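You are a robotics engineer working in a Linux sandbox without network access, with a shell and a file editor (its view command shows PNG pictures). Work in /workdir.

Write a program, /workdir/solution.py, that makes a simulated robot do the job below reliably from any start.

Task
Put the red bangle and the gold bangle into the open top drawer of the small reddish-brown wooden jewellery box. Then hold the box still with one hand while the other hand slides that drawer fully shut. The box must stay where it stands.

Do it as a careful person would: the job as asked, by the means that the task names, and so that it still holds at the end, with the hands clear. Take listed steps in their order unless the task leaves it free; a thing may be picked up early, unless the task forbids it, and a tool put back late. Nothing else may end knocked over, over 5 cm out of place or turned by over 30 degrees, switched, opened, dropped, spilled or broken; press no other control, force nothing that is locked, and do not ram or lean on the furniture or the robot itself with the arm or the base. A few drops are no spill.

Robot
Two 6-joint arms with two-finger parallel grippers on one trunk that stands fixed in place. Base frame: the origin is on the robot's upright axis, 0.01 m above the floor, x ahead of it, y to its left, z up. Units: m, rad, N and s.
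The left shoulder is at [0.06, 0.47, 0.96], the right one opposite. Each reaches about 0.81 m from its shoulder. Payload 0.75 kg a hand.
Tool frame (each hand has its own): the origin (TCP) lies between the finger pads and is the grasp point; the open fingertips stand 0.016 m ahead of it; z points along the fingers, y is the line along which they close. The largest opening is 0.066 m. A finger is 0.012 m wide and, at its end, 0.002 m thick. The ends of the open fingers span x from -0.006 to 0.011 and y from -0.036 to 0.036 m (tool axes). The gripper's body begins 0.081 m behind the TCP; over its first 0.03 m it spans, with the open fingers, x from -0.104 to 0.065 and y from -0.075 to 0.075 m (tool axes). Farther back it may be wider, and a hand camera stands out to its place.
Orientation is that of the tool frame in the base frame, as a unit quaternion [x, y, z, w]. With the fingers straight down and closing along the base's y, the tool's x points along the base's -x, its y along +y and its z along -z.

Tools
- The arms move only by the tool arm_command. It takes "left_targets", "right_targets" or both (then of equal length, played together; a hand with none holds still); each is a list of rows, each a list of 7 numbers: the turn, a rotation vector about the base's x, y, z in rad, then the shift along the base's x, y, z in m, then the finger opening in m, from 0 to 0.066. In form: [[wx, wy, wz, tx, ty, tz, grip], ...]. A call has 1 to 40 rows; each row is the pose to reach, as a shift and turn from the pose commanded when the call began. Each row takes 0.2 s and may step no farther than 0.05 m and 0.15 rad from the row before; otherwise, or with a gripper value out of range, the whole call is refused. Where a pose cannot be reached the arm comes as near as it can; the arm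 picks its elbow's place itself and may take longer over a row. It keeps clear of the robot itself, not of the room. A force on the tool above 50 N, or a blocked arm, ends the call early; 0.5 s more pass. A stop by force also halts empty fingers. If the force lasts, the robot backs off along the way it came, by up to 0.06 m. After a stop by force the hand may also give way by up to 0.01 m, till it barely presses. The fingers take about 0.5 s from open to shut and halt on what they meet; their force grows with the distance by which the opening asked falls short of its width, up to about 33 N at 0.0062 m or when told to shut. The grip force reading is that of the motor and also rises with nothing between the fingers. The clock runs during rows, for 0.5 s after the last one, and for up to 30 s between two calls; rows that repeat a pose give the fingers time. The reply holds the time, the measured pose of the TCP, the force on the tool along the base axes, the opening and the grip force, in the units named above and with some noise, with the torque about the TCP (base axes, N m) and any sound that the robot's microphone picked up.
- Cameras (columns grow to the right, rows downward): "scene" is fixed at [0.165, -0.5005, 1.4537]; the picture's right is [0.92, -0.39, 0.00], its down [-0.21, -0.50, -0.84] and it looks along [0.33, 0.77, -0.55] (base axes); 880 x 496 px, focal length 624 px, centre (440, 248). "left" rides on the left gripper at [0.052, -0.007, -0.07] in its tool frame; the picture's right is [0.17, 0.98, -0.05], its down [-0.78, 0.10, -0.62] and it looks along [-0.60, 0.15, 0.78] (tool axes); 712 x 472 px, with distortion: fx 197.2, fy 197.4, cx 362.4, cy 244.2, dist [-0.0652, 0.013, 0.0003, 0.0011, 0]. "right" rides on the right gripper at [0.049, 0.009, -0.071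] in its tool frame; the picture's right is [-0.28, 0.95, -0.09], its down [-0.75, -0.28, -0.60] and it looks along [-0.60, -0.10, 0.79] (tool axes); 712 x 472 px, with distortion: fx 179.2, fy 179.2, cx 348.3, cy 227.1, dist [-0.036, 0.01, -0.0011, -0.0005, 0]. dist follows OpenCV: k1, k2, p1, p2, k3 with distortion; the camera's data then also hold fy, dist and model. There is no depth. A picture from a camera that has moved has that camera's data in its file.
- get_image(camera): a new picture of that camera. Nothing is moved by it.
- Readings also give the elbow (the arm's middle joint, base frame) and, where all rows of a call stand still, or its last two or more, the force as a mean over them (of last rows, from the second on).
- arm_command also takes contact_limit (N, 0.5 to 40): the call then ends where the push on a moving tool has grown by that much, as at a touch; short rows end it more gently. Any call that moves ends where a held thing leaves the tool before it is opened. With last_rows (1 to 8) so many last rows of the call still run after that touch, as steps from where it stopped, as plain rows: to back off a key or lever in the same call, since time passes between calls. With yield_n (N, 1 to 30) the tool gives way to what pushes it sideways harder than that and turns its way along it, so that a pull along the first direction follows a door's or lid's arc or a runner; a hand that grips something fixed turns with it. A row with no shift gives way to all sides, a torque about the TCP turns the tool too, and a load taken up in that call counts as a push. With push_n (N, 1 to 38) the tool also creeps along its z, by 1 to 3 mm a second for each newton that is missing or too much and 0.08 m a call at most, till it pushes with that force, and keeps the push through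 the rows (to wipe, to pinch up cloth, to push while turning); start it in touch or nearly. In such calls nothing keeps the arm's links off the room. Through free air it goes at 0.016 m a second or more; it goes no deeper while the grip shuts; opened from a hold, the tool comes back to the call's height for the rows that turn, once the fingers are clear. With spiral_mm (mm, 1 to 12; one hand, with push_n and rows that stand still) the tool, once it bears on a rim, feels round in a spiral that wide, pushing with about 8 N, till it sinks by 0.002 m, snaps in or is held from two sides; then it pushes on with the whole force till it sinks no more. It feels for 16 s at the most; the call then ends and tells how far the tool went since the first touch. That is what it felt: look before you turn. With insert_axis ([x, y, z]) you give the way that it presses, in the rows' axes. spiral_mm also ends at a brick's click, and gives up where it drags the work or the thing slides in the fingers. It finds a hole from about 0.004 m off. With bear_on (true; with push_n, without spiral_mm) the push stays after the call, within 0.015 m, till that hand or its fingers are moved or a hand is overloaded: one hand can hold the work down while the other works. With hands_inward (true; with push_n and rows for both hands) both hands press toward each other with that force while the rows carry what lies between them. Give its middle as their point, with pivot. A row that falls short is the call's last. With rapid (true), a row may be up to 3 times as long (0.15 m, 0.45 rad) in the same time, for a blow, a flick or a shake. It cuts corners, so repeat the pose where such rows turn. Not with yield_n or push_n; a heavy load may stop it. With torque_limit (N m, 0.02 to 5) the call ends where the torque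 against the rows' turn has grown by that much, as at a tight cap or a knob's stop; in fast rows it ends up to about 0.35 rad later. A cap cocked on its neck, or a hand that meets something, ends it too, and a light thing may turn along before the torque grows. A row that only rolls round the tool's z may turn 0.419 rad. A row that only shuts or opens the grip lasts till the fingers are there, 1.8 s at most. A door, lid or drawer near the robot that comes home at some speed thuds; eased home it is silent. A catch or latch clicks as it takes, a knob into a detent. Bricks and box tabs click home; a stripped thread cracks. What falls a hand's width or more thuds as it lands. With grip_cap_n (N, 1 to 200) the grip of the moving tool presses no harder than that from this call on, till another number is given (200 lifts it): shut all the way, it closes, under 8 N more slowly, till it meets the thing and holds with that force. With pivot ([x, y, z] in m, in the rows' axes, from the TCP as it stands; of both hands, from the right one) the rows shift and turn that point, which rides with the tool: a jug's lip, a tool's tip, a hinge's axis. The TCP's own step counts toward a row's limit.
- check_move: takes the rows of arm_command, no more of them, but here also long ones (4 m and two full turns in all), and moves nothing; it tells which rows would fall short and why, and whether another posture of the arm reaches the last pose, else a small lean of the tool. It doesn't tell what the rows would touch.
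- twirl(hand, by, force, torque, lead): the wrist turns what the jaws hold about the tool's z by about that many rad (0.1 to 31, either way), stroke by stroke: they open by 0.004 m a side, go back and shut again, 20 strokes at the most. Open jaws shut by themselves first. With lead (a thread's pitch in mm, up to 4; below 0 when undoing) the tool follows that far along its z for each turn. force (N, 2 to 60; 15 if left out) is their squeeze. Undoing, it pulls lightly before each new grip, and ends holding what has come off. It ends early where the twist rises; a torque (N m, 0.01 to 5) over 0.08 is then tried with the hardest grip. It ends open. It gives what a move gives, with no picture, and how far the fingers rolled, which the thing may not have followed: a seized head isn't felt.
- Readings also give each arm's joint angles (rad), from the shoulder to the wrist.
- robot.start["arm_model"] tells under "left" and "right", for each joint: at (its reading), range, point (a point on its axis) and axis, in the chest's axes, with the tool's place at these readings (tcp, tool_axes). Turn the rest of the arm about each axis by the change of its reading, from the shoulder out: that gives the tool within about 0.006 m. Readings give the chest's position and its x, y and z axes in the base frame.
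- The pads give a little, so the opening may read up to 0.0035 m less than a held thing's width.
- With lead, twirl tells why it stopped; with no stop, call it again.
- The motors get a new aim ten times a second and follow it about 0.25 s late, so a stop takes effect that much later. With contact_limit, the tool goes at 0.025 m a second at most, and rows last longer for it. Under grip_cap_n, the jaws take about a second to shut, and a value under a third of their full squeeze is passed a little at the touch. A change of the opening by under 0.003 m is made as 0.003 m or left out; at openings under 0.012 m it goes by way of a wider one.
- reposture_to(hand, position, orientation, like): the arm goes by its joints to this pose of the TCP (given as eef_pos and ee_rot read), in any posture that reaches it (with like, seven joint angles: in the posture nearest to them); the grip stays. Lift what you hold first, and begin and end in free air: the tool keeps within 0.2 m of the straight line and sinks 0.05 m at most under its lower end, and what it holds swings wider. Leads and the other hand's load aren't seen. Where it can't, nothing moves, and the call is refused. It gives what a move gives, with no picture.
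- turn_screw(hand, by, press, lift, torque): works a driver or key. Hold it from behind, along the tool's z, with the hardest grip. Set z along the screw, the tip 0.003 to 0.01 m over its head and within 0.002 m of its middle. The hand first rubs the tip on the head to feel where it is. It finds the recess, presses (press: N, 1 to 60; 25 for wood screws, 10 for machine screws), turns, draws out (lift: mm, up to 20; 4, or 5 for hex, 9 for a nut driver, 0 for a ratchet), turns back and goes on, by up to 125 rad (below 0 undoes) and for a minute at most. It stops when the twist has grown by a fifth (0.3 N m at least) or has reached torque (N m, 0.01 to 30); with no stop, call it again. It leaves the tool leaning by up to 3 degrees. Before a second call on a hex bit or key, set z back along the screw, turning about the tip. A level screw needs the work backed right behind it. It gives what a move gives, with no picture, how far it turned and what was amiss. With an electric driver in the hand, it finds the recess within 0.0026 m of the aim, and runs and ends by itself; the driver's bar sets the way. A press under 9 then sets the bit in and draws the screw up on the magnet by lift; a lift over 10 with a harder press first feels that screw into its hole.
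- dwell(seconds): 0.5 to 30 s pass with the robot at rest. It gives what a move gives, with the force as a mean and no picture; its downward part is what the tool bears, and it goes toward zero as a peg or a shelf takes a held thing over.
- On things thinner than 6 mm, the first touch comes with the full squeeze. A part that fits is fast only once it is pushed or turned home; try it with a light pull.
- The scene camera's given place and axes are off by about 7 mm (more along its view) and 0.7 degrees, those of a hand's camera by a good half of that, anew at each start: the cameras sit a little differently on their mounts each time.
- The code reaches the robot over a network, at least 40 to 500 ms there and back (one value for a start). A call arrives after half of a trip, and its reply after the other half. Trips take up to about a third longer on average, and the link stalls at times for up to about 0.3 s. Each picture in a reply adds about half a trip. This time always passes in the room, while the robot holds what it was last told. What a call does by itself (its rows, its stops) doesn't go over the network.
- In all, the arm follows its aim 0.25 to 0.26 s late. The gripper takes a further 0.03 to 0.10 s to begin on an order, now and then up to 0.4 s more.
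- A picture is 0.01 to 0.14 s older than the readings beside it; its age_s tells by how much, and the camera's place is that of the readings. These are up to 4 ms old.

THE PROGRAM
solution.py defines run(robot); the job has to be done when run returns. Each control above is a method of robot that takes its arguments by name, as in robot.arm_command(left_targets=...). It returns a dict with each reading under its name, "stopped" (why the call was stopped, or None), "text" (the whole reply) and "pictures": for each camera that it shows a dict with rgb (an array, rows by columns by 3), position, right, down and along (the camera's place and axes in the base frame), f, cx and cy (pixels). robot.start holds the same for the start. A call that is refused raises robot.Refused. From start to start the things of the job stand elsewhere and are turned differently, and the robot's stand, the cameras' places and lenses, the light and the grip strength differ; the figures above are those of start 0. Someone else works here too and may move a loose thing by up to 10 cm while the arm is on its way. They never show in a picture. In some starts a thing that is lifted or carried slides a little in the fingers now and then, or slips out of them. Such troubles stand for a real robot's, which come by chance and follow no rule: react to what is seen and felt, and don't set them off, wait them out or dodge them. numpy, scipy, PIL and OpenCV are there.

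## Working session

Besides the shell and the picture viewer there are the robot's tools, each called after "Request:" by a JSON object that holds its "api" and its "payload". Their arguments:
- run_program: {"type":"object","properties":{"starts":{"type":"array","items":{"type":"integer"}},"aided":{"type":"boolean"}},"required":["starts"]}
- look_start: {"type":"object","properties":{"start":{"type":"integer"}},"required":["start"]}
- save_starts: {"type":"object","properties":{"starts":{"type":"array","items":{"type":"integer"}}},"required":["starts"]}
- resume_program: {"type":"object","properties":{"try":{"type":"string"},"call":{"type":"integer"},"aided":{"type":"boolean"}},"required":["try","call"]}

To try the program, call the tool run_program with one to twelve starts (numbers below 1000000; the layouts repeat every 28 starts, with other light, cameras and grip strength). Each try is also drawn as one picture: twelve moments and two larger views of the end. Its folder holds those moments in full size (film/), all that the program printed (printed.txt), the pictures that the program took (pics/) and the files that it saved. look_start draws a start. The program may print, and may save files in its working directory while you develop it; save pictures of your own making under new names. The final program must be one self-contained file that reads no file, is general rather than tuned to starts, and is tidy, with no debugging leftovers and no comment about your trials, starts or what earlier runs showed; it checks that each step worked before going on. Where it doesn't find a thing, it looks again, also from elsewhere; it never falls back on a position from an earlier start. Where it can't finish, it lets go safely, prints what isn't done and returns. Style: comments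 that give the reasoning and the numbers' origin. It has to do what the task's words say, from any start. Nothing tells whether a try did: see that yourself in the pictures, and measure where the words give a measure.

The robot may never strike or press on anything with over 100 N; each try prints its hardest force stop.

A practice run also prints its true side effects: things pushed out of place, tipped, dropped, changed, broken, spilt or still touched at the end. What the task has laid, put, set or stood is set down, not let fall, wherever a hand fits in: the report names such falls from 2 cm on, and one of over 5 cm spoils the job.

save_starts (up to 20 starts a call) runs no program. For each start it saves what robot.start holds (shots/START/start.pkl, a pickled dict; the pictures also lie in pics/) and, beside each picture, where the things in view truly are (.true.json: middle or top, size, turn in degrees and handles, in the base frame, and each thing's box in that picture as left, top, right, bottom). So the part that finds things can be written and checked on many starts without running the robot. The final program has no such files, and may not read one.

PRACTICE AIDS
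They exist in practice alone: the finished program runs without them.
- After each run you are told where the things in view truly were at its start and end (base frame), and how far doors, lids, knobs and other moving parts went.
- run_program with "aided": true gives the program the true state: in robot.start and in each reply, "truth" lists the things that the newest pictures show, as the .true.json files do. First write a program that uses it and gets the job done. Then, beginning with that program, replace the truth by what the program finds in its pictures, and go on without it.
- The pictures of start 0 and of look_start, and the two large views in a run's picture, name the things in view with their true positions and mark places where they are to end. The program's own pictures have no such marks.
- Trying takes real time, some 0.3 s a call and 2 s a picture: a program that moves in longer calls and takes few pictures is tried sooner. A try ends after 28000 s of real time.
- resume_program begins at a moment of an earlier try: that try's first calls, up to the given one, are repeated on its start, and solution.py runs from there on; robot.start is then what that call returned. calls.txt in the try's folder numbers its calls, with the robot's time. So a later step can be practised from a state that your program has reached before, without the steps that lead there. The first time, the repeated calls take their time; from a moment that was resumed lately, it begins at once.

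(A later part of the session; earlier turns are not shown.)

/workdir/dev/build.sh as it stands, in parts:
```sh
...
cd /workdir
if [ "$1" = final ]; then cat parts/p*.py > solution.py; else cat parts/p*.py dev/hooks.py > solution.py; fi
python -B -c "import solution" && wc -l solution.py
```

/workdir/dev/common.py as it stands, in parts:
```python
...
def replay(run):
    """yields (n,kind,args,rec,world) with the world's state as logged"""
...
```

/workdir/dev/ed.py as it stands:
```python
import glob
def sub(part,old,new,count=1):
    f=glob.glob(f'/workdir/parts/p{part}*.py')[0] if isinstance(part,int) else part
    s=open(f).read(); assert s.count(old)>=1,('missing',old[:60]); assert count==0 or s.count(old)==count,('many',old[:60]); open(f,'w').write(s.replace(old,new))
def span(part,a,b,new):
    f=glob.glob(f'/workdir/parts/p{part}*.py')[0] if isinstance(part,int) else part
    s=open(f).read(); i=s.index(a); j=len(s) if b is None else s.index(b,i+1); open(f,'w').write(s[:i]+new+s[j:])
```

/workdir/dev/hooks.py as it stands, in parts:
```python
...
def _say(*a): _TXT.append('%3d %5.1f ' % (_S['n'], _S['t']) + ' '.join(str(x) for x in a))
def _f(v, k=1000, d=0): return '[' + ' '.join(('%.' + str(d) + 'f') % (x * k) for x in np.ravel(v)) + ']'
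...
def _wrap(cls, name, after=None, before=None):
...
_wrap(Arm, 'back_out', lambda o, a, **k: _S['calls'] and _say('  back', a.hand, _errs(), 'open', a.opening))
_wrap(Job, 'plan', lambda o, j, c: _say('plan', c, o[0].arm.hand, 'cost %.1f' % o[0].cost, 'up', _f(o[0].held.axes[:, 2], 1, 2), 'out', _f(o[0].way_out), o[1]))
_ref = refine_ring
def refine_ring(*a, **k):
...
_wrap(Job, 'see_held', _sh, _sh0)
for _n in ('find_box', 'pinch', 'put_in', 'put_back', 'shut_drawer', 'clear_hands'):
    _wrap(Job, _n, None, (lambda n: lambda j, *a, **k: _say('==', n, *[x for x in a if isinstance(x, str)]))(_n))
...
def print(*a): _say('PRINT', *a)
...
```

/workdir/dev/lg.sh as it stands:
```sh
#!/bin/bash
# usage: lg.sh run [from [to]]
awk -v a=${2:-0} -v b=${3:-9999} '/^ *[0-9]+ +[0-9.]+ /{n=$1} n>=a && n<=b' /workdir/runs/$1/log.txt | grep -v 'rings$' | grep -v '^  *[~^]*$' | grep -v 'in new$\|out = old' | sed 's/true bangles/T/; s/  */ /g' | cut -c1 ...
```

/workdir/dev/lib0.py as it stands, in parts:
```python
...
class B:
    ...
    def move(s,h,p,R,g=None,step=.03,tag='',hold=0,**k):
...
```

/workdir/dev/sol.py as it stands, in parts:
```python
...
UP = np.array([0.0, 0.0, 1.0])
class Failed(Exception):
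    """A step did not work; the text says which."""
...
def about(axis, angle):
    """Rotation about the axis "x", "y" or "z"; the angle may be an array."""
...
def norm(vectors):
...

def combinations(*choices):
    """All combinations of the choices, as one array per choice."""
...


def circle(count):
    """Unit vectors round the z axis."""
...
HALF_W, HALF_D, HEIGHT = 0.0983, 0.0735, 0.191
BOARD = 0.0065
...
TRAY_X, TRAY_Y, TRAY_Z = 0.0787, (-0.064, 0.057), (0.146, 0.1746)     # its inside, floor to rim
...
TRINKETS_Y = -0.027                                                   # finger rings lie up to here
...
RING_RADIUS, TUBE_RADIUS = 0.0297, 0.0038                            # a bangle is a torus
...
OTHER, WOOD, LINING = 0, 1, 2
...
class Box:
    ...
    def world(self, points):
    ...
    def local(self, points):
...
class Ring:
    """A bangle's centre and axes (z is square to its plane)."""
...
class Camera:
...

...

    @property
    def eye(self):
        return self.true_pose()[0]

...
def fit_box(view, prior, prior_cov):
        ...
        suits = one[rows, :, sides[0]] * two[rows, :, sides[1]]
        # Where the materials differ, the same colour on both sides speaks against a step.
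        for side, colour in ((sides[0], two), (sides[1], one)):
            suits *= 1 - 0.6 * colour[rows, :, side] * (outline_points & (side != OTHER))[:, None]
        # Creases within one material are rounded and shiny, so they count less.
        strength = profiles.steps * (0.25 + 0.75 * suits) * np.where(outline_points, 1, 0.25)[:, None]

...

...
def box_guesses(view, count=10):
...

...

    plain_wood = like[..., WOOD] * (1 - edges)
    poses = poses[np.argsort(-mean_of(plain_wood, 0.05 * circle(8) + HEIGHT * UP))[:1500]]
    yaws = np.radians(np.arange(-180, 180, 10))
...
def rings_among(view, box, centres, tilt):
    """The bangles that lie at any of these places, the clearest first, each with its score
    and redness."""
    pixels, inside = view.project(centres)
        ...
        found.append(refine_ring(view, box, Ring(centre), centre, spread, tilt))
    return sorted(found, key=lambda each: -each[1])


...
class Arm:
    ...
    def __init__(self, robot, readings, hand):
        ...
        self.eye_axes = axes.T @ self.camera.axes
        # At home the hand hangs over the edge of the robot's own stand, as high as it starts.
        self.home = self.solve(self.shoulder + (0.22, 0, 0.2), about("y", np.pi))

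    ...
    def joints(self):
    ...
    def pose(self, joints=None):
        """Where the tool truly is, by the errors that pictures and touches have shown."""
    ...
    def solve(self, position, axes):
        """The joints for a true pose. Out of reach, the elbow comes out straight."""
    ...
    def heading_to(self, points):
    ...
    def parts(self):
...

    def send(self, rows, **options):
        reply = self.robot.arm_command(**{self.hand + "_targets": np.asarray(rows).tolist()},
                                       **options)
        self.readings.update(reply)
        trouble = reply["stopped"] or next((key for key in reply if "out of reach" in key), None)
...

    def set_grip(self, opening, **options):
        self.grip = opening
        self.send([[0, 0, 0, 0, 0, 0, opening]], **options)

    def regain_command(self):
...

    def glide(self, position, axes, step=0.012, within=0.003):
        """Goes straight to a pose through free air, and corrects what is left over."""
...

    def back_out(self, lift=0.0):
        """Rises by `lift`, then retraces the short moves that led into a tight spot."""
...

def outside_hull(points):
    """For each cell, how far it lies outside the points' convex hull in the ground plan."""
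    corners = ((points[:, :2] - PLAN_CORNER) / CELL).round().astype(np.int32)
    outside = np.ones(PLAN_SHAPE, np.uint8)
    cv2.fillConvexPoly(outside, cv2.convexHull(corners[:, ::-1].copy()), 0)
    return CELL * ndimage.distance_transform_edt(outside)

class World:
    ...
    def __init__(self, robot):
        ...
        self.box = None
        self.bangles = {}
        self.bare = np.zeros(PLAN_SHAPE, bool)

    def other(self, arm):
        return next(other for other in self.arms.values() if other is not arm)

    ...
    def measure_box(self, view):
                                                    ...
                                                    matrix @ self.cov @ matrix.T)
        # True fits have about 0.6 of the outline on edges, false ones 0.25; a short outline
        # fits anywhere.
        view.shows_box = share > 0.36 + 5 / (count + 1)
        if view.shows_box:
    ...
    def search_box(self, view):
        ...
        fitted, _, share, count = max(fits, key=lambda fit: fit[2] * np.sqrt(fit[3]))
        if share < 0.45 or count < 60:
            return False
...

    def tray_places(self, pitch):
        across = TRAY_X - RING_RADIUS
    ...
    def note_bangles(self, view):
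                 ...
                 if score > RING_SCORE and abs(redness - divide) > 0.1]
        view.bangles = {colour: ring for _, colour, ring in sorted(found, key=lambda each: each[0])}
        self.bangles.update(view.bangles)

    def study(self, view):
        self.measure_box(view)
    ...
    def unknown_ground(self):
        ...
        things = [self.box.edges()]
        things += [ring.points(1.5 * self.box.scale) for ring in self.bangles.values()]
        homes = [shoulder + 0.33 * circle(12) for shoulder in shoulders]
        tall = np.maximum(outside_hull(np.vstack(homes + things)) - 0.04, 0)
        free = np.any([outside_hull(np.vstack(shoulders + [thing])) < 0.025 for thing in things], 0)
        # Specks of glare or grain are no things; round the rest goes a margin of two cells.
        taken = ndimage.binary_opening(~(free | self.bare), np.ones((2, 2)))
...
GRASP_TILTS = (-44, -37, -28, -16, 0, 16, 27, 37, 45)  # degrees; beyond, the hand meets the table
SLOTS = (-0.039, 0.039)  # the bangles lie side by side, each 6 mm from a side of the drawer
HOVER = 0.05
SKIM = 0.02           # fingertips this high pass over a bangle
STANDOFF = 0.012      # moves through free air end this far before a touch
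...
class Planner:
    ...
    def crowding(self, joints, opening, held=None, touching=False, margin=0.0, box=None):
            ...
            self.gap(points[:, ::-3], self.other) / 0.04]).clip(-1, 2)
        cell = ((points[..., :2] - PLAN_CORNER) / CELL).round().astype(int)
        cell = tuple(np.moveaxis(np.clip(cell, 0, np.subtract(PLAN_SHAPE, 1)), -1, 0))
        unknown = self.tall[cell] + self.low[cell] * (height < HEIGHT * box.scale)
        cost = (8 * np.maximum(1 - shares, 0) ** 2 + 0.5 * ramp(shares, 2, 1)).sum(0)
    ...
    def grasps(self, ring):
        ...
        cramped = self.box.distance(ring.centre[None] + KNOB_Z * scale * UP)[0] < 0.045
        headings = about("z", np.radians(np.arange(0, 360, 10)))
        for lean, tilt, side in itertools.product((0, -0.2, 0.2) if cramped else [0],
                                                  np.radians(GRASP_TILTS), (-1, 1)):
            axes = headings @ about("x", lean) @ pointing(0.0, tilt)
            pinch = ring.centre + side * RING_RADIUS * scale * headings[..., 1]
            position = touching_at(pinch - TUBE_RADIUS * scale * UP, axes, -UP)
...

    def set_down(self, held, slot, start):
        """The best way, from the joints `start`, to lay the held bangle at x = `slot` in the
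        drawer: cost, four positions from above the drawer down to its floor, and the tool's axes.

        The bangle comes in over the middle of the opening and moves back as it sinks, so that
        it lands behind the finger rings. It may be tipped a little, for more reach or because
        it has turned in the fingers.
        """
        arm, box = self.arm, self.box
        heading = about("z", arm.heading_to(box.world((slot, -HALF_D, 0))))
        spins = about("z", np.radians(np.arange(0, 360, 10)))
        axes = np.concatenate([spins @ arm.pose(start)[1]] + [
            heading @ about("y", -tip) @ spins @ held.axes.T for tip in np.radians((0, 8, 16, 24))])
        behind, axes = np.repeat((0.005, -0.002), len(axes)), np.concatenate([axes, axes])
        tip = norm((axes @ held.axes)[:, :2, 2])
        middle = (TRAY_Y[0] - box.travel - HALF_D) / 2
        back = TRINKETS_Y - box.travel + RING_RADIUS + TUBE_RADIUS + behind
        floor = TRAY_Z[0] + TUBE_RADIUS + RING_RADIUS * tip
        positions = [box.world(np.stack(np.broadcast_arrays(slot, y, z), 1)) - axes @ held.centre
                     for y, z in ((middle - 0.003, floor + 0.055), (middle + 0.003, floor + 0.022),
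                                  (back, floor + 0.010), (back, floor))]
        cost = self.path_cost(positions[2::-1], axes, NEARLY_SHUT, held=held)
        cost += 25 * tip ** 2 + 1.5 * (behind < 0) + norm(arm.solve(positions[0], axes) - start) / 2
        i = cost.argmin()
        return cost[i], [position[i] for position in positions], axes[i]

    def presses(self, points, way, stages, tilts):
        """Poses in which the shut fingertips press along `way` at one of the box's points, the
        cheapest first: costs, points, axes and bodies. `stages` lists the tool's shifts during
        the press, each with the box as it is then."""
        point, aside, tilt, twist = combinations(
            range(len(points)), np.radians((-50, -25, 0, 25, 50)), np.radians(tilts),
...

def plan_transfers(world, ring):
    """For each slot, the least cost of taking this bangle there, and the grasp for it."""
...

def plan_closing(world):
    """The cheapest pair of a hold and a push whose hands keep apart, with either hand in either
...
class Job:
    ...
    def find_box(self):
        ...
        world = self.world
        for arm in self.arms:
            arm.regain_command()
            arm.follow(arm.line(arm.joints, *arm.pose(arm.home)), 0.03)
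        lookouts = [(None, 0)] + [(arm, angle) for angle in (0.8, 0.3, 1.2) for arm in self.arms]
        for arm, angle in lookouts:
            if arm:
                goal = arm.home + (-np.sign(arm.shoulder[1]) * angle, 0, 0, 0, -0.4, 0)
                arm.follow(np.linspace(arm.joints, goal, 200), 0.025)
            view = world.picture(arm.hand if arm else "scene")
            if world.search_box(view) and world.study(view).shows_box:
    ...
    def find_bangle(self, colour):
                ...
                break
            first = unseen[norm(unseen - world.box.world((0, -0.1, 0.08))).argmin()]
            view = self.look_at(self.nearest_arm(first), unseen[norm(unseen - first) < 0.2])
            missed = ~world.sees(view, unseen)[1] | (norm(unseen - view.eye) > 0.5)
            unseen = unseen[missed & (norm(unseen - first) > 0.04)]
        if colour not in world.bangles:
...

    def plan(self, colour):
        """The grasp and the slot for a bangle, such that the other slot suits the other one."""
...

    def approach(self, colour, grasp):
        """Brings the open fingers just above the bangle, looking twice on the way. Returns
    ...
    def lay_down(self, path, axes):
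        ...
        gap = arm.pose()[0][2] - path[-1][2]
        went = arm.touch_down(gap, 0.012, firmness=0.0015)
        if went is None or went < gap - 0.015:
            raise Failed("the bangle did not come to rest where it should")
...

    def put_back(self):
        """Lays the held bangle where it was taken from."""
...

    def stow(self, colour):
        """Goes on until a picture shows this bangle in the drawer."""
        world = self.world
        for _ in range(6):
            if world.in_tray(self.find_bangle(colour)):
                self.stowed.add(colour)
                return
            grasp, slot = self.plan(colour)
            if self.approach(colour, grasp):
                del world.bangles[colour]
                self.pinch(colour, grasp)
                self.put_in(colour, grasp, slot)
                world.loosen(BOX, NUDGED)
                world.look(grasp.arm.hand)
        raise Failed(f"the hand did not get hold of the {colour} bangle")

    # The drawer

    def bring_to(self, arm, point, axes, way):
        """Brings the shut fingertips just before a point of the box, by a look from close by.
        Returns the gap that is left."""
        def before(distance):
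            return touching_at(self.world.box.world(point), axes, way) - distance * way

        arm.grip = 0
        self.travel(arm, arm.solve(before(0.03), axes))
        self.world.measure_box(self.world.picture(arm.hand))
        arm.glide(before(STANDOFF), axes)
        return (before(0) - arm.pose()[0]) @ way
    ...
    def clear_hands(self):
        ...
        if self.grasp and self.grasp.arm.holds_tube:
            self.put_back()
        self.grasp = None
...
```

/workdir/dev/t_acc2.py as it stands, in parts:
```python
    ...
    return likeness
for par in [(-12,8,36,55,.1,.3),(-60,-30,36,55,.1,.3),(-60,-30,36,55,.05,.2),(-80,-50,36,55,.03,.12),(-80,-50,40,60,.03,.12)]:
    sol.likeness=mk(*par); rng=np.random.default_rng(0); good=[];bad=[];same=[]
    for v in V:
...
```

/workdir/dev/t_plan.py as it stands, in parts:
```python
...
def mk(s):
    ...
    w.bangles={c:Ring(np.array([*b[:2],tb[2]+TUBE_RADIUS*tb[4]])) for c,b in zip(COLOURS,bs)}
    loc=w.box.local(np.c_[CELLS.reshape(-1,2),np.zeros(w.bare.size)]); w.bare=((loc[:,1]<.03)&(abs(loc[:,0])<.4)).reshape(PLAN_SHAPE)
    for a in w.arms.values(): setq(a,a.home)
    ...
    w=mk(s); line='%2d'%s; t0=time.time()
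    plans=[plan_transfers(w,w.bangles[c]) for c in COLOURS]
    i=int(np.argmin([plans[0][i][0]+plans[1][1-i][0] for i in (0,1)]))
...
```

View /workdir/dev/m1.png

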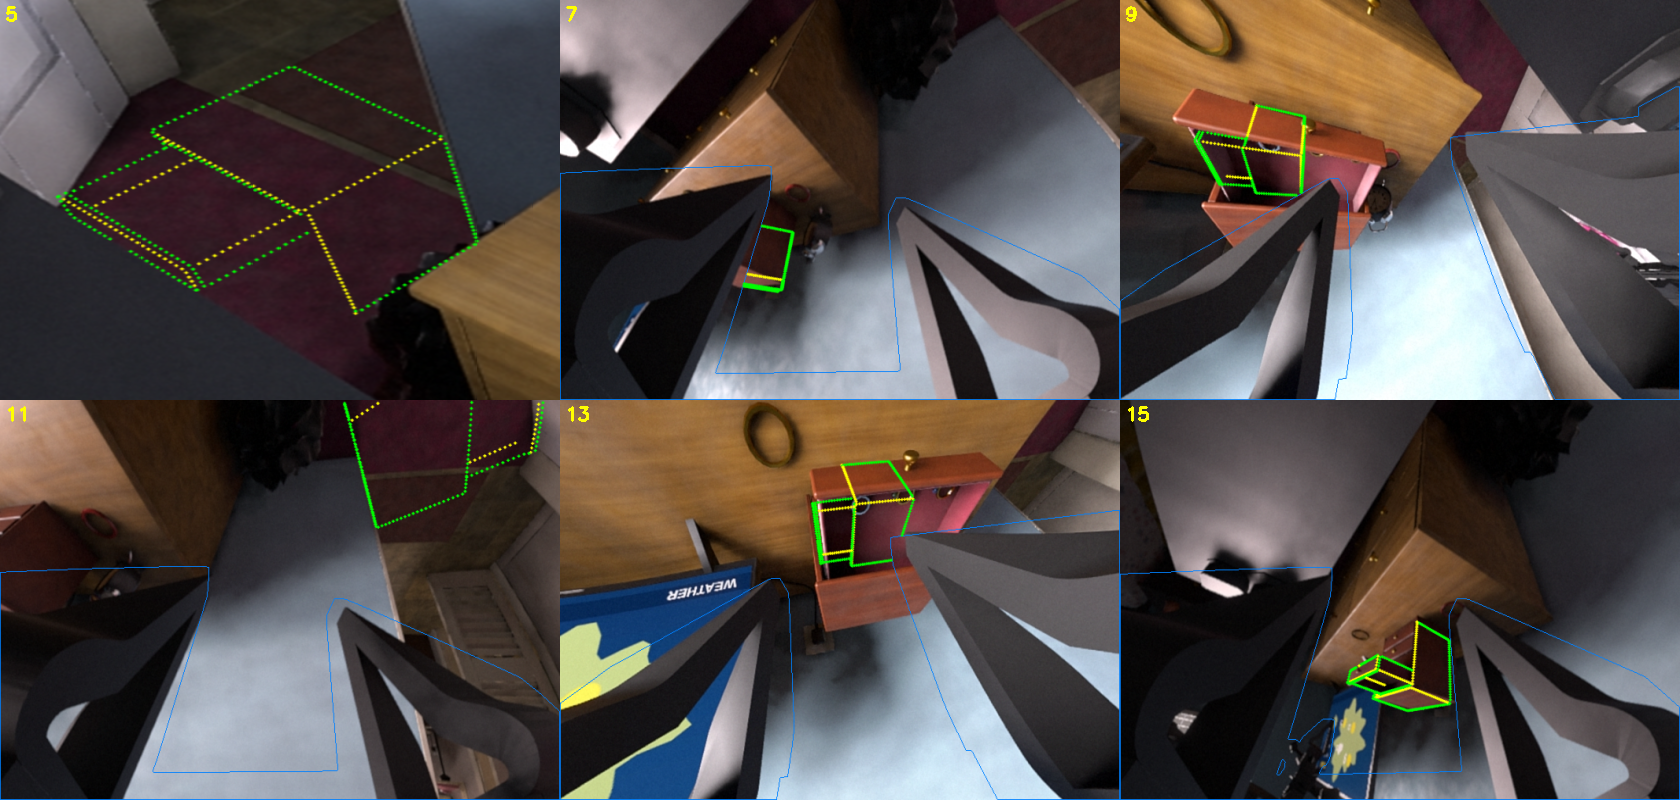

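```bash
cd /workdir && python - <<'E'
import sys; sys.path.insert(0,'dev')
from ed import *
span(5,'        # At home the hand','\n    @property\n    def joints','''        # At home the arm is over the robot's own stand, the hand as high as it starts.
        self.inward = -np.sign(self.shoulder[1])
        self.home = np.array([1.3 * self.inward, -0.2, 1.44, 0, 1.9, 0])
''')
span(5,'    def glide','    def back_out','''    def glide(self, position, axes, step=0.012):
        """Goes straight to a pose through free air, and corrects what is left over."""
        self.trail.append(self.joints)
        bias = self.bias
        for allowed in (0.003, 0.0045):
            self.follow(self.line(self.joints, position, axes), step)
            if norm(self.pose()[0] - position) < allowed:
                return
        self.bias = bias
        raise Failed(f"something is in the {self.hand} hand's way")

''')
sub(5,'''    def set_grip(self, opening, **options):
        self.grip = opening
        self.send([[0, 0, 0, 0, 0, 0, opening]], **options)
''','''    def set_grip(self, opening):
        """Stops pressing on what the fingertips touch, so that they can slide, and moves them."""
        self.follow(self.joints[None], 0.012, touching=True)
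        self.grip = opening
        self.send([[0, 0, 0, 0, 0, 0, opening]])
''')
sub(5,'''    def send(self, rows, **options):
        reply = self.robot.arm_command(**{self.hand + "_targets": np.asarray(rows).tolist()},
                                       **options)
''','''    def send(self, rows):
        reply = self.robot.arm_command(**{self.hand + "_targets": np.asarray(rows).tolist()})
''')
span(8,'''        for arm in self.arms:
            arm.regain_command()
            arm.follow(arm.line''','            view = world.picture(arm.hand if arm','''        for arm in self.arms:
            arm.regain_command()
            arm.follow(np.linspace(arm.joints, arm.home, 200), 0.03)
        for heading, arm in [(0, None), *itertools.product((0.7, 0.3, 1.1), self.arms)]:
            if arm:  # folded back, with the fingers pointing over the work
                lookout = (heading * arm.inward, -0.7, 1.9, 0, 0.75, 0)
                arm.follow(np.linspace(arm.joints, lookout, 200), 0.03)
''')
sub(6,'share < 0.45 or count < 60','share < 0.48 or count < 60')
sub(6,'''        homes = [shoulder + 0.33 * circle(12) for shoulder in shoulders]
        tall = np.maximum(outside_hull(np.vstack(homes + things)) - 0.04, 0)
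''','''        tall = np.maximum(outside_hull(np.vstack(self.own_room + things)) - 0.04, 0)
''')
sub(6,'''        self.bare = np.zeros(PLAN_SHAPE, bool)
''','''        self.bare = np.zeros(PLAN_SHAPE, bool)
        self.own_room = [points for arm in self.arms.values()
                         for points in arm.parts() + [arm.shoulder + 0.25 * circle(12)]]
''')
sub(3,'''    plain_wood = like[..., WOOD] * (1 - edges)
''','''    plain_wood = like[..., WOOD] * (1 - 0.7 * like[..., LINING]) * (1 - edges)
''')
sub(3,'''        # Where the materials differ, the same colour on both sides speaks against a step.
        for side, colour in ((sides[0], two), (sides[1], one)):
            suits *= 1 - 0.6 * colour[rows, :, side] * (outline_points & (side != OTHER))[:, None]
''','''        # The box's colour on the outer side of its outline speaks against a step.
        for inner, outer, colour in ((*sides, two), (*sides[::-1], one)):
            suits *= 1 - 0.6 * colour[rows, :, inner] * (outline_points & (outer == OTHER))[:, None]
''')
span(7,'    def set_down','    def presses','''    def set_down(self, held, slot, start):
        """The best way, from the joints `start`, to lay the held bangle at a slot in the drawer
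        (x, and the height of what it is to lie on): cost, positions from above the drawer down
        to the slot, and the tool's axes.

        The bangle sinks through the middle of the opening and moves back under the box's top, so
        that it lands behind the finger rings. It may be tipped a little, for more reach or
        because it has turned in the fingers.
        """
        arm, box = self.arm, self.box
        heading = about("z", arm.heading_to(box.world((slot[0], -HALF_D, 0))))
        spins = about("z", np.radians(np.arange(0, 360, 10)))
        axes = np.concatenate([spins @ arm.pose(start)[1]] + [
            heading @ about("y", -tip) @ spins @ held.axes.T for tip in np.radians((0, 7, 14))])
        behind, axes = np.repeat((0.005, -0.002), len(axes)), np.concatenate([axes, axes])
        tip = norm((axes @ held.axes)[:, :2, 2])
        middle = (TRAY_Y[0] - box.travel - HALF_D) / 2
        back = TRINKETS_Y - box.travel + RING_RADIUS + TUBE_RADIUS + behind
        floor = slot[1] + TUBE_RADIUS + RING_RADIUS * tip
        passage = (slot[1] + HEIGHT - BOARD) / 2
        way = [(middle - 0.003, floor + 0.055), (middle + 0.003, passage + 0.005),
               ((middle + back) / 2, passage + 0.002), (back, passage), (back, floor)]
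        positions = [box.world(np.stack(np.broadcast_arrays(slot[0], y, z), -1))
                     - axes @ held.centre for y, z in way]
        cost = self.path_cost([positions[-1]], axes, NEARLY_SHUT, touching=True)
        cost = self.path_cost(positions[:-1], axes, NEARLY_SHUT, cost, held=held)
        cost += 25 * tip ** 2 + 1.5 * (behind < 0) + norm(arm.solve(positions[0], axes) - start) / 2
        i = cost.argmin()
        return cost[i], [position[i] for position in positions], axes[i]

''')
span(7,'def plan_transfers','def plan_closing','''def plan_transfers(world, ring, slots):
    """For each slot, the least cost of taking this bangle there, and the grasp for it."""
    plans = [(BARRED, None)] * len(slots)
    for arm in world.arms.values():
        planner = Planner(world, arm, alone=True)
        for grasp in planner.grasps(ring):
            start = arm.solve(grasp.position, grasp.axes)
            for i, slot in enumerate(slots):
                if grasp.cost < plans[i][0]:
                    cost = grasp.cost + planner.set_down(grasp.held, slot, start)[0]
                    plans[i] = min(plans[i], (cost, grasp), key=lambda plan: plan[0])
    return plans


''')
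sub('dev/t_acc2.py','for par in [(-12,8,36,55,.1,.3),(-60,-30,36,55,.1,.3),(-60,-30,36,55,.05,.2),(-80,-50,36,55,.03,.12),(-80,-50,40,60,.03,.12)]:\n    sol.likeness=mk(*par); rng','for par in [0]:\n    rng')
E
cat > /tmp/y.py <<'E'
import sys; sys.path.insert(0,'/workdir/dev')
from t_plan import *
S=[(x,TRAY_Z[0]+z) for z in (0,.0076) for x in (-.039,0,.039)]
for s in range(int(sys.argv[1]),28,2):
    w=mk(s); line='%2d'%s
    for c in COLOURS:
        line+=' |'+''.join(' %.0f%s'%(p[0],p[1].arm.hand[0] if p[1] else '') for p in plan_transfers(w,w.bangles[c],S))
    print(line,flush=True)
E
export OMP_NUM_THREADS=1; python dev/t_acc2.py '00[678]*'; python /tmp/y.py 0 > /tmp/a.txt 2>&1 & sleep 3; cd /workdir; OMP_NUM_THREADS=1 python /tmp/y.py 1 > /tmp/b.txt 2>&1; wait; sort -n /tmp/a.txt /tmp/b.txt
```

```text
0 good [0.36 0.59 0.66 0.71] bad [0.28 0.36 0.55 0.79] auc 0.990 same 0.85
 0 | 4l 4l 6l 4l 4l 5l | 9r 9r 13r 7r 8r 9r
 1 | 100 100 100 5l 8l 100 | 100 100 100 100 100 100
 2 | 5r 5r 5r 4l 5r 5r | 3r 2r 2r 3r 2r 2r
 3 | 2r 2r 2r 2r 2r 2r | 10r 11r 100 10r 10r 100
 4 | 3l 3l 5l 2l 3l 5l | 6r 5r 4r 7r 4r 3r
 5 | 1r 1r 2r 1r 1r 2r | 2r 2r 2r 2r 2r 2r
 6 | 2r 2r 2r 1r 1r 1r | 3r 3r 4r 3r 2r 2r
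 7 | 3r 3r 4r 3r 3r 4r | 3r 3r 4r 2r 3r 4r
 8 | 3r 3r 4r 3l 3r 3r | 3r 3r 4r 3r 3r 3r
 9 | 3l 3r 3r 2r 2r 2r | 4r 3r 3r 3r 2r 2r
10 | 3r 3r 3r 2r 2r 2r | 2r 2r 2r 2r 1r 1r
11 | 2r 2r 2r 1r 1r 1r | 2r 2r 2r 1r 1r 1r
12 | 5l 5r 5r 3l 4r 4r | 2r 2r 2r 2r 2r 2r
13 | 2r 1r 1r 1r 1r 1r | 8r 8r 12r 7r 7r 11r
14 | 5l 8l 100 4l 5l 100 | 8r 10r 100 6r 8r 12r
15 | 5r 5r 5r 4l 3r 3r | 4r 2r 2r 3r 2r 2r
16 | 8l 100 100 6l 7l 100 | 2r 2r 2r 2r 2r 2r
17 | 2l 2l 2l 2l 2l 2l | 100 7r 4r 7r 5r 3r
18 | 100 100 100 11l 100 100 | 3r 3r 3r 3r 3r 3r
19 | 2r 2r 3r 2r 2r 2r | 2r 2r 2r 2r 2r 2r
20 | 4l 7r 7r 4l 5r 6r | 9r 8r 8r 6r 5r 7r
21 | 3r 3r 3r 3r 3r 3r | 2r 2r 2r 2r 2r 2r
22 | 100 10r 10r 6l 8r 10r | 100 10r 11r 8r 8r 9r
23 | 6l 5r 5r 3l 5r 5r | 6r 5r 8r 5r 5r 8r
24 | 2r 2r 2r 2r 2r 2r | 3r 2r 2r 2r 2r 2r
25 | 6l 7r 7r 3l 7r 7r | 3r 2r 2r 3r 2r 2r
26 | 4l 6l 11l 3l 5l 8l | 6r 5r 6r 5r 5r 5r
27 | 3l 7l 100 2l 5l 8l | 2r 2r 2r 2r 2r 1r
```

```bash
cd /workdir && python - <<'E'
import sys; sys.path.insert(0,'dev')
from ed import *
sub(6,'''about 0.6 of the outline on edges, false ones 0.25; a short outline
        # fits anywhere.
        view.shows_box = share > 0.36 + 5 / (count + 1)''','''about 0.7 of the outline on edges, false ones 0.3; a short outline
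        # fits anywhere.
        view.shows_box = share > 0.45 + 5 / (count + 1)''')
sub(6,'share < 0.48 or count < 60','share < 0.52 or count < 60')
sub(7,'''SLOTS = (-0.039, 0.039)  # the bangles lie side by side, each 6 mm from a side of the drawer
''','''# Where a bangle may be brought in the drawer: x, 6 mm from either side or in the middle, and
# the height above the floor. The raised slots are for lying on the other bangle, and for a hand
# at full stretch, whose flat fingers meet the drawer's rim just before the bangle touches down.
SLOTS = combinations((-0.039, 0, 0.039), (0, 2 * TUBE_RADIUS, 0.012)).T
''')
sub(7,'''        """The best way, from the joints `start`, to lay the held bangle at a slot in the drawer
        (x, and the height of what it is to lie on): cost, positions from above the drawer down
        to the slot, and the tool's axes.
''','''        """The best way, from the joints `start`, to lay the held bangle at a slot: cost,
        positions from above the drawer down to the slot, and the tool's axes.
''')
sub(7,'''        floor = slot[1] + TUBE_RADIUS + RING_RADIUS * tip
        passage = (slot[1] + HEIGHT - BOARD) / 2
''','''        floor = TRAY_Z[0] + slot[1] + TUBE_RADIUS + RING_RADIUS * tip
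        passage = (TRAY_Z[0] + slot[1] + HEIGHT - BOARD) / 2
''')
sub(7,'''        spins = about("z", np.radians(np.arange(0, 360, 10)))
        axes = np.concatenate([spins @ arm.pose(start)[1]] + [
            heading @ about("y", -tip) @ spins @''','''        axes = np.concatenate([SPINS @ arm.pose(start)[1]] + [
            heading @ about("y", -tip) @ SPINS @''')
sub(7,'''        headings = about("z", np.radians(np.arange(0, 360, 10)))
''','')
sub(7,'axes = headings @','axes = SPINS @')
sub(7,'scale * headings[..., 1]','scale * SPINS[..., 1]')
sub(7,'''HOVER = 0.05
''','''SPINS = about("z", np.radians(np.arange(0, 360, 10)))
HOVER = 0.05
''')
sub(7,'''    def presses(''','''    def set_on_table(self, grasp, spot):
        """The same pinch, with the bangle lying at another spot of the table."""
        axes = SPINS @ grasp.axes
        position = spot - axes @ grasp.held.centre
        cost = self.path_cost([position, position + HOVER * UP], axes, PINCH_OPEN)
        i = cost.argmin()
        return Grasp(cost[i], self.arm, position[i], axes[i], grasp.held, HOVER * UP)

    def presses(''')
span(7,'def plan_transfers','def plan_closing','''def slot_costs(taken=np.inf):
    """What speaks against each slot, with the other bangle lying at this x."""
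    overlaps = np.abs(SLOTS[:, 0] - taken) < 2 * (RING_RADIUS + TUBE_RADIUS)
    return 400 * SLOTS[:, 1] + overlaps * (2 + BARRED * (SLOTS[:, 1] == 0))


def plan_transfer(world, ring, costs):
    """The cheapest way to take a bangle to a slot, each of which has a cost of its own: cost,
    grasp and slot."""
    best = BARRED, None, None
    planners = {arm: Planner(world, arm, alone=True) for arm in world.arms.values()}
    grasps = [grasp for planner in planners.values() for grasp in planner.grasps(ring)]
    choices = [(grasp.cost + cost, grasp, slot)
               for grasp in grasps for cost, slot in zip(costs, SLOTS)]
    for cost, grasp, slot in sorted(choices, key=first):
        if cost >= best[0]:
            break
        start = grasp.arm.solve(grasp.position, grasp.axes)
        cost += planners[grasp.arm].set_down(grasp.held, slot, start)[0]
        best = min(best, (cost, grasp, slot), key=first)
    return best


def plan_relay(world, ring, costs):
    """For a bangle that no hand can both take and lay in: a pinch where it lies, and the same
    pinch at a spot of the table from which a hand can."""
    best = BARRED, None, None
    planners = [Planner(world, arm, alone=True) for arm in world.arms.values()]
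    grasps = [(planner, grasp) for planner in planners for grasp in planner.grasps(ring)[:8]]
    for spot in np.random.default_rng(0).permutation(world.spare_places(ring))[:12]:
        moves = [(grasp, planner.set_on_table(grasp, spot)) for planner, grasp in grasps]
        here, there = min(moves, key=lambda move: move[0].cost + move[1].cost)
        if here.cost + there.cost < best[0]:
            cost = here.cost + there.cost + plan_transfer(world, Ring(spot), costs)[0]
            best = min(best, (cost, here, there), key=first)
    return best


''')
sub(1,'''def combinations(''','''def first(items):
    return items[0]


def combinations(''')
sub(3,'sorted(found, key=lambda each: -each[1])','found')
sub(3,'''    """The bangles that lie at any of these places, the clearest first, each with its score
    and redness."""''','''    """The bangles that lie at any of these places, each with its score and redness."""''')
sub(6,'sorted(found, key=lambda each: each[0])','sorted(found, key=first)')
sub(6,'''        self.bangles.update(view.bangles)
''','''        self.bangles.update(view.bangles)
        self.lain += [ring for ring in view.bangles.values() if not self.in_tray(ring)]
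''')
sub(6,'''        self.bangles = {}
        self.bare''','''        self.bangles, self.lain = {}, []
        self.bare''')
sub(6,'''    def tray_places''','''    def spare_places(self, ring):
        """Where else this bangle could lie. The table surely reaches from the box's foot to
        wherever a bangle has lain."""
        foot = self.box.world(combinations((-HALF_W, HALF_W), (-HALF_D, HALF_D), [0]).T)
        off_table = outside_hull(np.vstack([foot] + [each.points(0.5) for each in self.lain]))
        places = self.table_places(0.03)
        places = places[(off_table + self.unknown_ground()[1])[cells_of(places)] == 0]
        for other in self.bangles.values():
            places = places[(norm(places - other.centre) > 0.1) | (other is ring)]
        return places

    def tray_places''')
sub(6,'''def outside_hull(points):
    """For each cell, how far it lies outside the points' convex hull in the ground plan."""
    corners = ((points[:, :2] - PLAN_CORNER) / CELL).round().astype(np.int32)
    outside = np.ones(PLAN_SHAPE, np.uint8)
    cv2.fillConvexPoly(outside, cv2.convexHull(corners[:, ::-1].copy()), 0)
''','''def cells_of(points):
    cells = ((points[..., :2] - PLAN_CORNER) / CELL).round().astype(np.int32)
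    return tuple(cells[..., i].clip(0, size - 1) for i, size in enumerate(PLAN_SHAPE))


def outside_hull(points):
    """For each cell, how far it lies outside the points' convex hull in the ground plan."""
    outside = np.ones(PLAN_SHAPE, np.uint8)
    cv2.fillConvexPoly(outside, cv2.convexHull(np.stack(cells_of(points)[::-1], 1)), 0)
''')
sub(6,'''for ring in self.bangles.values()]
        tall''','''for ring in self.lain]
        tall''')
sub(6,'''        free = np.any([outside_hull(np.vstack(shoulders + [thing])) < 0.025 for thing in things], 0)
''','''        free = np.any([outside_hull(np.vstack(shoulders + [each])) < 0.025 for each in things], 0)
''')
sub(7,'''        cell = ((points[..., :2] - PLAN_CORNER) / CELL).round().astype(int)
        cell = tuple(np.moveaxis(np.clip(cell, 0, np.subtract(PLAN_SHAPE, 1)), -1, 0))
        unknown = self.tall[cell] + self.low[cell] *''','''        cells = cells_of(points)
        unknown = self.tall[cells] + self.low[cells] *''')
span(8,'    def plan(self','    def approach','''    def slot_wishes(self, colour):
        """The cost of each slot for this bangle: it is to leave the other one a good place."""
        world = self.world
        other = next((ring for name, ring in world.bangles.items() if name != colour), None)
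        if other is None:
            return slot_costs() + 2 * (SLOTS[:, 0] == 0)
        if world.in_tray(other):
            return slot_costs(world.box.local(other.centre)[0])
        left_over = {x: plan_transfer(world, other, slot_costs(x))[0] for x in set(SLOTS[:, 0])}
        return slot_costs() + [min(left_over[x], 20) + (x == 0) for x in SLOTS[:, 0]]

''')
span(8,'    def stow','    # The drawer','''    def stow(self, colour):
        """Goes on until a picture shows this bangle in the drawer."""
        world = self.world
        for _ in range(6):
            ring = self.find_bangle(colour)
            if world.in_tray(ring):
                self.stowed.add(colour)
                return
            wishes = self.slot_wishes(colour)
            _, grasp, slot = plan_transfer(world, ring, wishes)
            if grasp is None:
                _, grasp, elsewhere = plan_relay(world, ring, wishes)
            if grasp is None:
                del world.bangles[colour]  # a new look may show it better
                raise Failed(f"no hand can take the {colour} bangle to the drawer")
            if not self.approach(colour, grasp):
                continue
            del world.bangles[colour]
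            self.pinch(colour, grasp)
            if slot is None:
                self.put_on_table(elsewhere)
            else:
                self.put_in(colour, grasp, slot)
            world.loosen(BOX, NUDGED)
            world.look(grasp.arm.hand)
        raise Failed(f"the hand did not get hold of the {colour} bangle")

''')
span(8,'    def put_back','    def stow','''    def put_on_table(self, grasp):
        """Lays the held bangle down, with the hand in the pose of this grasp."""
        arm = grasp.arm
        arm.back_out()
        self.travel(arm, arm.solve(grasp.position + grasp.way_out, grasp.axes), grasp.held)
        self.lay_down([grasp.position + height * UP for height in (SKIM, 0)], grasp.axes)

''')
sub(8,'self.put_back()','self.put_on_table(self.grasp)')
sub(8,'''        went = arm.touch_down(gap, 0.012, firmness=0.0015)
        if went is None or went < gap - 0.015:''','''        went = arm.touch_down(gap, 0.02, firmness=0.0015)
        if went is None or went < gap - 0.012:''')
sub(8,'''            first = unseen[norm(unseen - world.box.world((0, -0.1, 0.08))).argmin()]
            view = self.look_at(self.nearest_arm(first), unseen[norm(unseen - first) < 0.2])
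            missed = ~world.sees(view, unseen)[1] | (norm(unseen - view.eye) > 0.5)
            unseen = unseen[missed & (norm(unseen - first) > 0.04)]''','''            spot = unseen[norm(unseen - world.box.world((0, -0.1, 0.08))).argmin()]
            view = self.look_at(self.nearest_arm(spot), unseen[norm(unseen - spot) < 0.2])
            missed = ~world.sees(view, unseen)[1] | (norm(unseen - view.eye) > 0.5)
            unseen = unseen[missed & (norm(unseen - spot) > 0.04)]''')
H='dev/hooks.py'
span(H,"_wrap(Job, 'plan'","_ref = refine_ring","""_wrap(Job, 'approach', None, lambda j, c, g: _say('plan', c, g.arm.hand, 'cost %.1f' % g.cost, 'up', _f(g.held.axes[:, 2], 1, 2), 'out', _f(g.way_out)))
_wrap(Job, 'lay_down', None, lambda j, path, axes: _say('lay', 'tilt %.0f' % np.degrees(np.arccos(-axes[2, 2])), 'tip %.0f' % np.degrees(np.arccos(min(1, (axes @ j.grasp.held.axes)[2, 2]))), _f(j.world.box.local(path[-1] + axes @ j.grasp.held.centre))))
""")
sub(H,"'put_back'","'put_on_table'")
span('dev/t_plan.py','    plans=[plan_transfers',"    try:\n        H,Q",'''    J=Job.__new__(Job); J.world=w
    for c in COLOURS:
        wish=J.slot_wishes(c); cost,g,slot=plan_transfer(w,w.bangles[c],wish); line+=' |'
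        if g is None:
            cost,g,e=plan_relay(w,w.bangles[c],wish)
            if g is None: line+=' NONE'; continue
            a=g.arm; w.bangles[c]=Ring(e.position+e.axes@e.held.centre); w.lain.append(w.bangles[c])
            line+=' relay %s%s %s'%(a.hand[0],(w.box.local(w.bangles[c].centre)[:2]*1e3).round(),rt(w,a,a.solve(g.position+g.way_out,g.axes),a.solve(e.position+e.way_out,e.axes),g.held))
            cost,g,slot=plan_transfer(w,w.bangles[c],wish)
        a=g.arm; q=a.solve(g.position+g.way_out,g.axes); p=Planner(w,a).set_down(g.held,slot,q); q2=a.solve(p[1][0],p[2])
        a.grip=PINCH_OPEN; r1=rt(w,a,a.home,q); a.grip=0
        line+=' %s %.0f,%.0f g%.1f t%.0f%s p%.1f t%.0f %s %s'%(a.hand[0],*slot*1e3,g.cost,tl(g.axes),'s'*bool(g.way_out[2]<.04),p[0],tl(p[2]),r1,rt(w,a,q,q2,g.held))
        w.bangles[c]=Ring(w.box.world((slot[0],-.08,.15)))
''')
sub('dev/t_plan.py','    loc=w.box.local','    w.lain=list(w.bangles.values())\n    loc=w.box.local')
E
export OMP_NUM_THREADS=1; python dev/t_plan.py 0 14 > /tmp/a.txt 2>&1 & sleep 3; cd /workdir; OMP_NUM_THREADS=1 python dev/t_plan.py 14 28 > /tmp/b.txt 2>&1; wait; cat /tmp/a.txt /tmp/b.txt | sed 's/| hold.* / /'
```

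```text
Traceback (most recent call last):
  File "/workdir/dev/t_plan.py", line 28, in <module>
    plans=[plan_transfers(w,w.bangles[c]) for c in COLOURS]
           ^^^^^^^^^^^^^^
NameError: name 'plan_transfers' is not defined. Did you mean: 'plan_transfer'?
Traceback (most recent call last):
  File "/workdir/dev/t_plan.py", line 28, in <module>
    plans=[plan_transfers(w,w.bangles[c]) for c in COLOURS]
           ^^^^^^^^^^^^^^
NameError: name 'plan_transfers' is not defined. Did you mean: 'plan_transfer'?Traceback (most recent call last):
  File "<stdin>", line 91, in <module>
  File "/workdir/dev/ed.py", line 4, in sub
    s=open(f).read(); assert s.count(old)>=1,('missing',old[:60]); assert count==0 or s.count(old)==count,('many',old[:60]); open(f,'w').write(s.replace(old,new))
                             ^^^^^^^^^^^^^^^
AssertionError: ('missing', 'sorted(found, key=lambda each: -each[1])')
```

```bash
cd /workdir && cat > /tmp/x.py <<'E'
import sys; sys.path.insert(0,'/workdir/dev')
from t_plan import *
for n,kind,k,r,w in replay('008_start19'):
    if n>78: break
a=w.arms['left']; print(a.joint_error,a.tool_error); P=Planner(w,a,True); b=w.box
print(len(P.holds()),len(P.pushes()),len(Planner(w,w.arms['right'],True).pushes()))
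pt=b.world((-.088,-.063,HEIGHT))
for t in range(62,86,3):
    ax=pointing(a.heading_to(pt),np.radians(t),np.radians([0,90,-90.])); pos=touching_at(pt,ax,-UP)
    print(t,a.solve(pos,ax)[0],a.solve(pos+.03*UP,ax)[0,[2,4]],P.strain(a.solve(pos,ax)).round(),P.crowding(a.solve(pos,ax),0,touching=True).round())
E
OMP_NUM_THREADS=1 python /tmp/x.py; W=500 dev/lg.sh 008_start21 122 167 | grep -v rings
```

```text
[-0.002  0.     0.    -0.    -0.001  0.001] [ 0.011 -0.003  0.01   0.001 -0.001 -0.   ]
0 0 120
62 [-1.038  1.446 -0.     0.022  0.617 -0.029] [-0.     0.665] [103. 103. 103.] [0. 0. 0.]
65 [-1.038  1.461 -0.     0.024  0.55  -0.032] [-0.     0.599] [103. 103. 103.] [0. 0. 0.]
68 [-1.038  1.372  0.212  0.035  0.375 -0.043] [-0.     0.531] [103.   3.   3.] [0. 0. 0.]
71 [-1.038  1.326  0.339  0.053  0.242 -0.062] [0.272 0.325] [  3. 103. 103.] [0. 0. 0.]
74 [-1.038  1.303  0.419  0.097  0.132 -0.107] [0.376 0.204] [102. 102. 102.] [0. 0. 0.]
77 [-1.038  1.293  0.476  0.384  0.035 -0.394] [0.446 0.099] [102. 102. 102.] [0. 0. 0.]
80 [-1.038  1.291  0.517  2.934  0.063 -2.945] [0.497 0.014] [104. 103. 103.] [0. 0. 1.]
83 [-1.038  1.296  0.546  3.055  0.148 -3.066] [0.534 0.091] [104. 103. 103.] [0. 0. 1.]
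122 196.5 view right ok 0.62 45 boxerr [0.8 -3.8 -0.9 -0.3 -0.2 1.5] cam [1.0 -0.5 0.7 -9.0 -3.0 5.6] T [-37 -82 151]t0 [36 -77 151]t0
122 196.5 == shut_drawer
123 202.2 travel right [-0 -1 0] q [-0.00 -0.20 1.43 -0.00 1.92 -0.00] bias [3 1 -5 3 2 3] open 0.0168
125 210.4 travel left [2 3 1] q [-1.01 1.10 0.31 0.04 0.39 1.57] bias [4 5 -5 -11 -3 7] open 0.0
126 210.4 view left ok 0.65 49 boxerr [-0.7 -3.1 0.8 0.1 -0.2 1.4] cam [-0.8 -0.1 -2.0 8.7 3.5 -6.0] T [-37 -80 150]t0 [36 -76 150]t0
127 212.0 glide left [2 -1 2] F [2 -1 4]
140 223.5 feel left exp 14.5 went 12.4 4.4/0.0/6 10.9/0.0/4 10.3/2.8/3 12.0/3.4/4 11.6/6.0/6 11.6/8.2/6 12.1/10.0/7 11.2/13.1/7 12.6/14.1/7 12.8/16.1/7 11.4/19.8/8 12.2/21.2/9 12.4/23.3/9 
142 235.1 travel right [-0 1 1] q [1.23 -0.18 2.41 -1.76 1.06 -1.69] bias [1 1 -1 -0 2 -1] open 0.0
143 235.1 view right ok 0.61 117 boxerr [-1.3 -1.9 2.0 0.2 -0.2 1.2] cam [-0.4 -2.1 0.4 -11.8 0.6 2.1] T [-36 -80 149]t0 [37 -76 149]t0
144 236.4 glide right [-1 -0 -1] F [-7 -9 -0]
159 250.8 push right 119.2 11.3/0.0/9 22.0/0.0/9 32.9/0.0/9 44.6/0.0/9 55.8/0.0/10 66.3/0.0/10 76.8/0.0/10 88.6/0.0/11 99.4/0.0/12 110.4/0.0/11 111.6/0.0/10 113.3/0.0/13 115.5/0.0/11 115.7/0.9/14 116.5/1.3/22 
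160 254.4 back right [1 1 0] open 0.0
161 257.6 back left [2 2 -1] open 0.0
163 266.2 travel left [2 -1 1] q [0.01 -0.20 1.43 -0.01 1.91 0.01] bias [-2 0 2 -2 -1 -2] open 0.0
165 274.3 travel right [-1 -1 -1] q [0.52 0.15 1.12 -0.02 1.49 0.37] bias [1 1 -3 -0 1 1] open 0.0
166 274.3 view right ok 0.79 68 boxerr [-1.5 -1.8 1.9 0.3 -0.1 0.5] cam [-0.7 0.9 0.2 -0.4 -1.6 4.3] T [-36 13 149]t0 [37 18 149]t0
166 274.3 == clear_hands
167 277.6 travel right [1 2 2] q [0.01 -0.21 1.43 0.01 1.91 0.00] bias [-2 1 1 -3 2 -0] open 0.0
167 277.6 PRINT Done.
167 277.6 real 568 cpu 42
```

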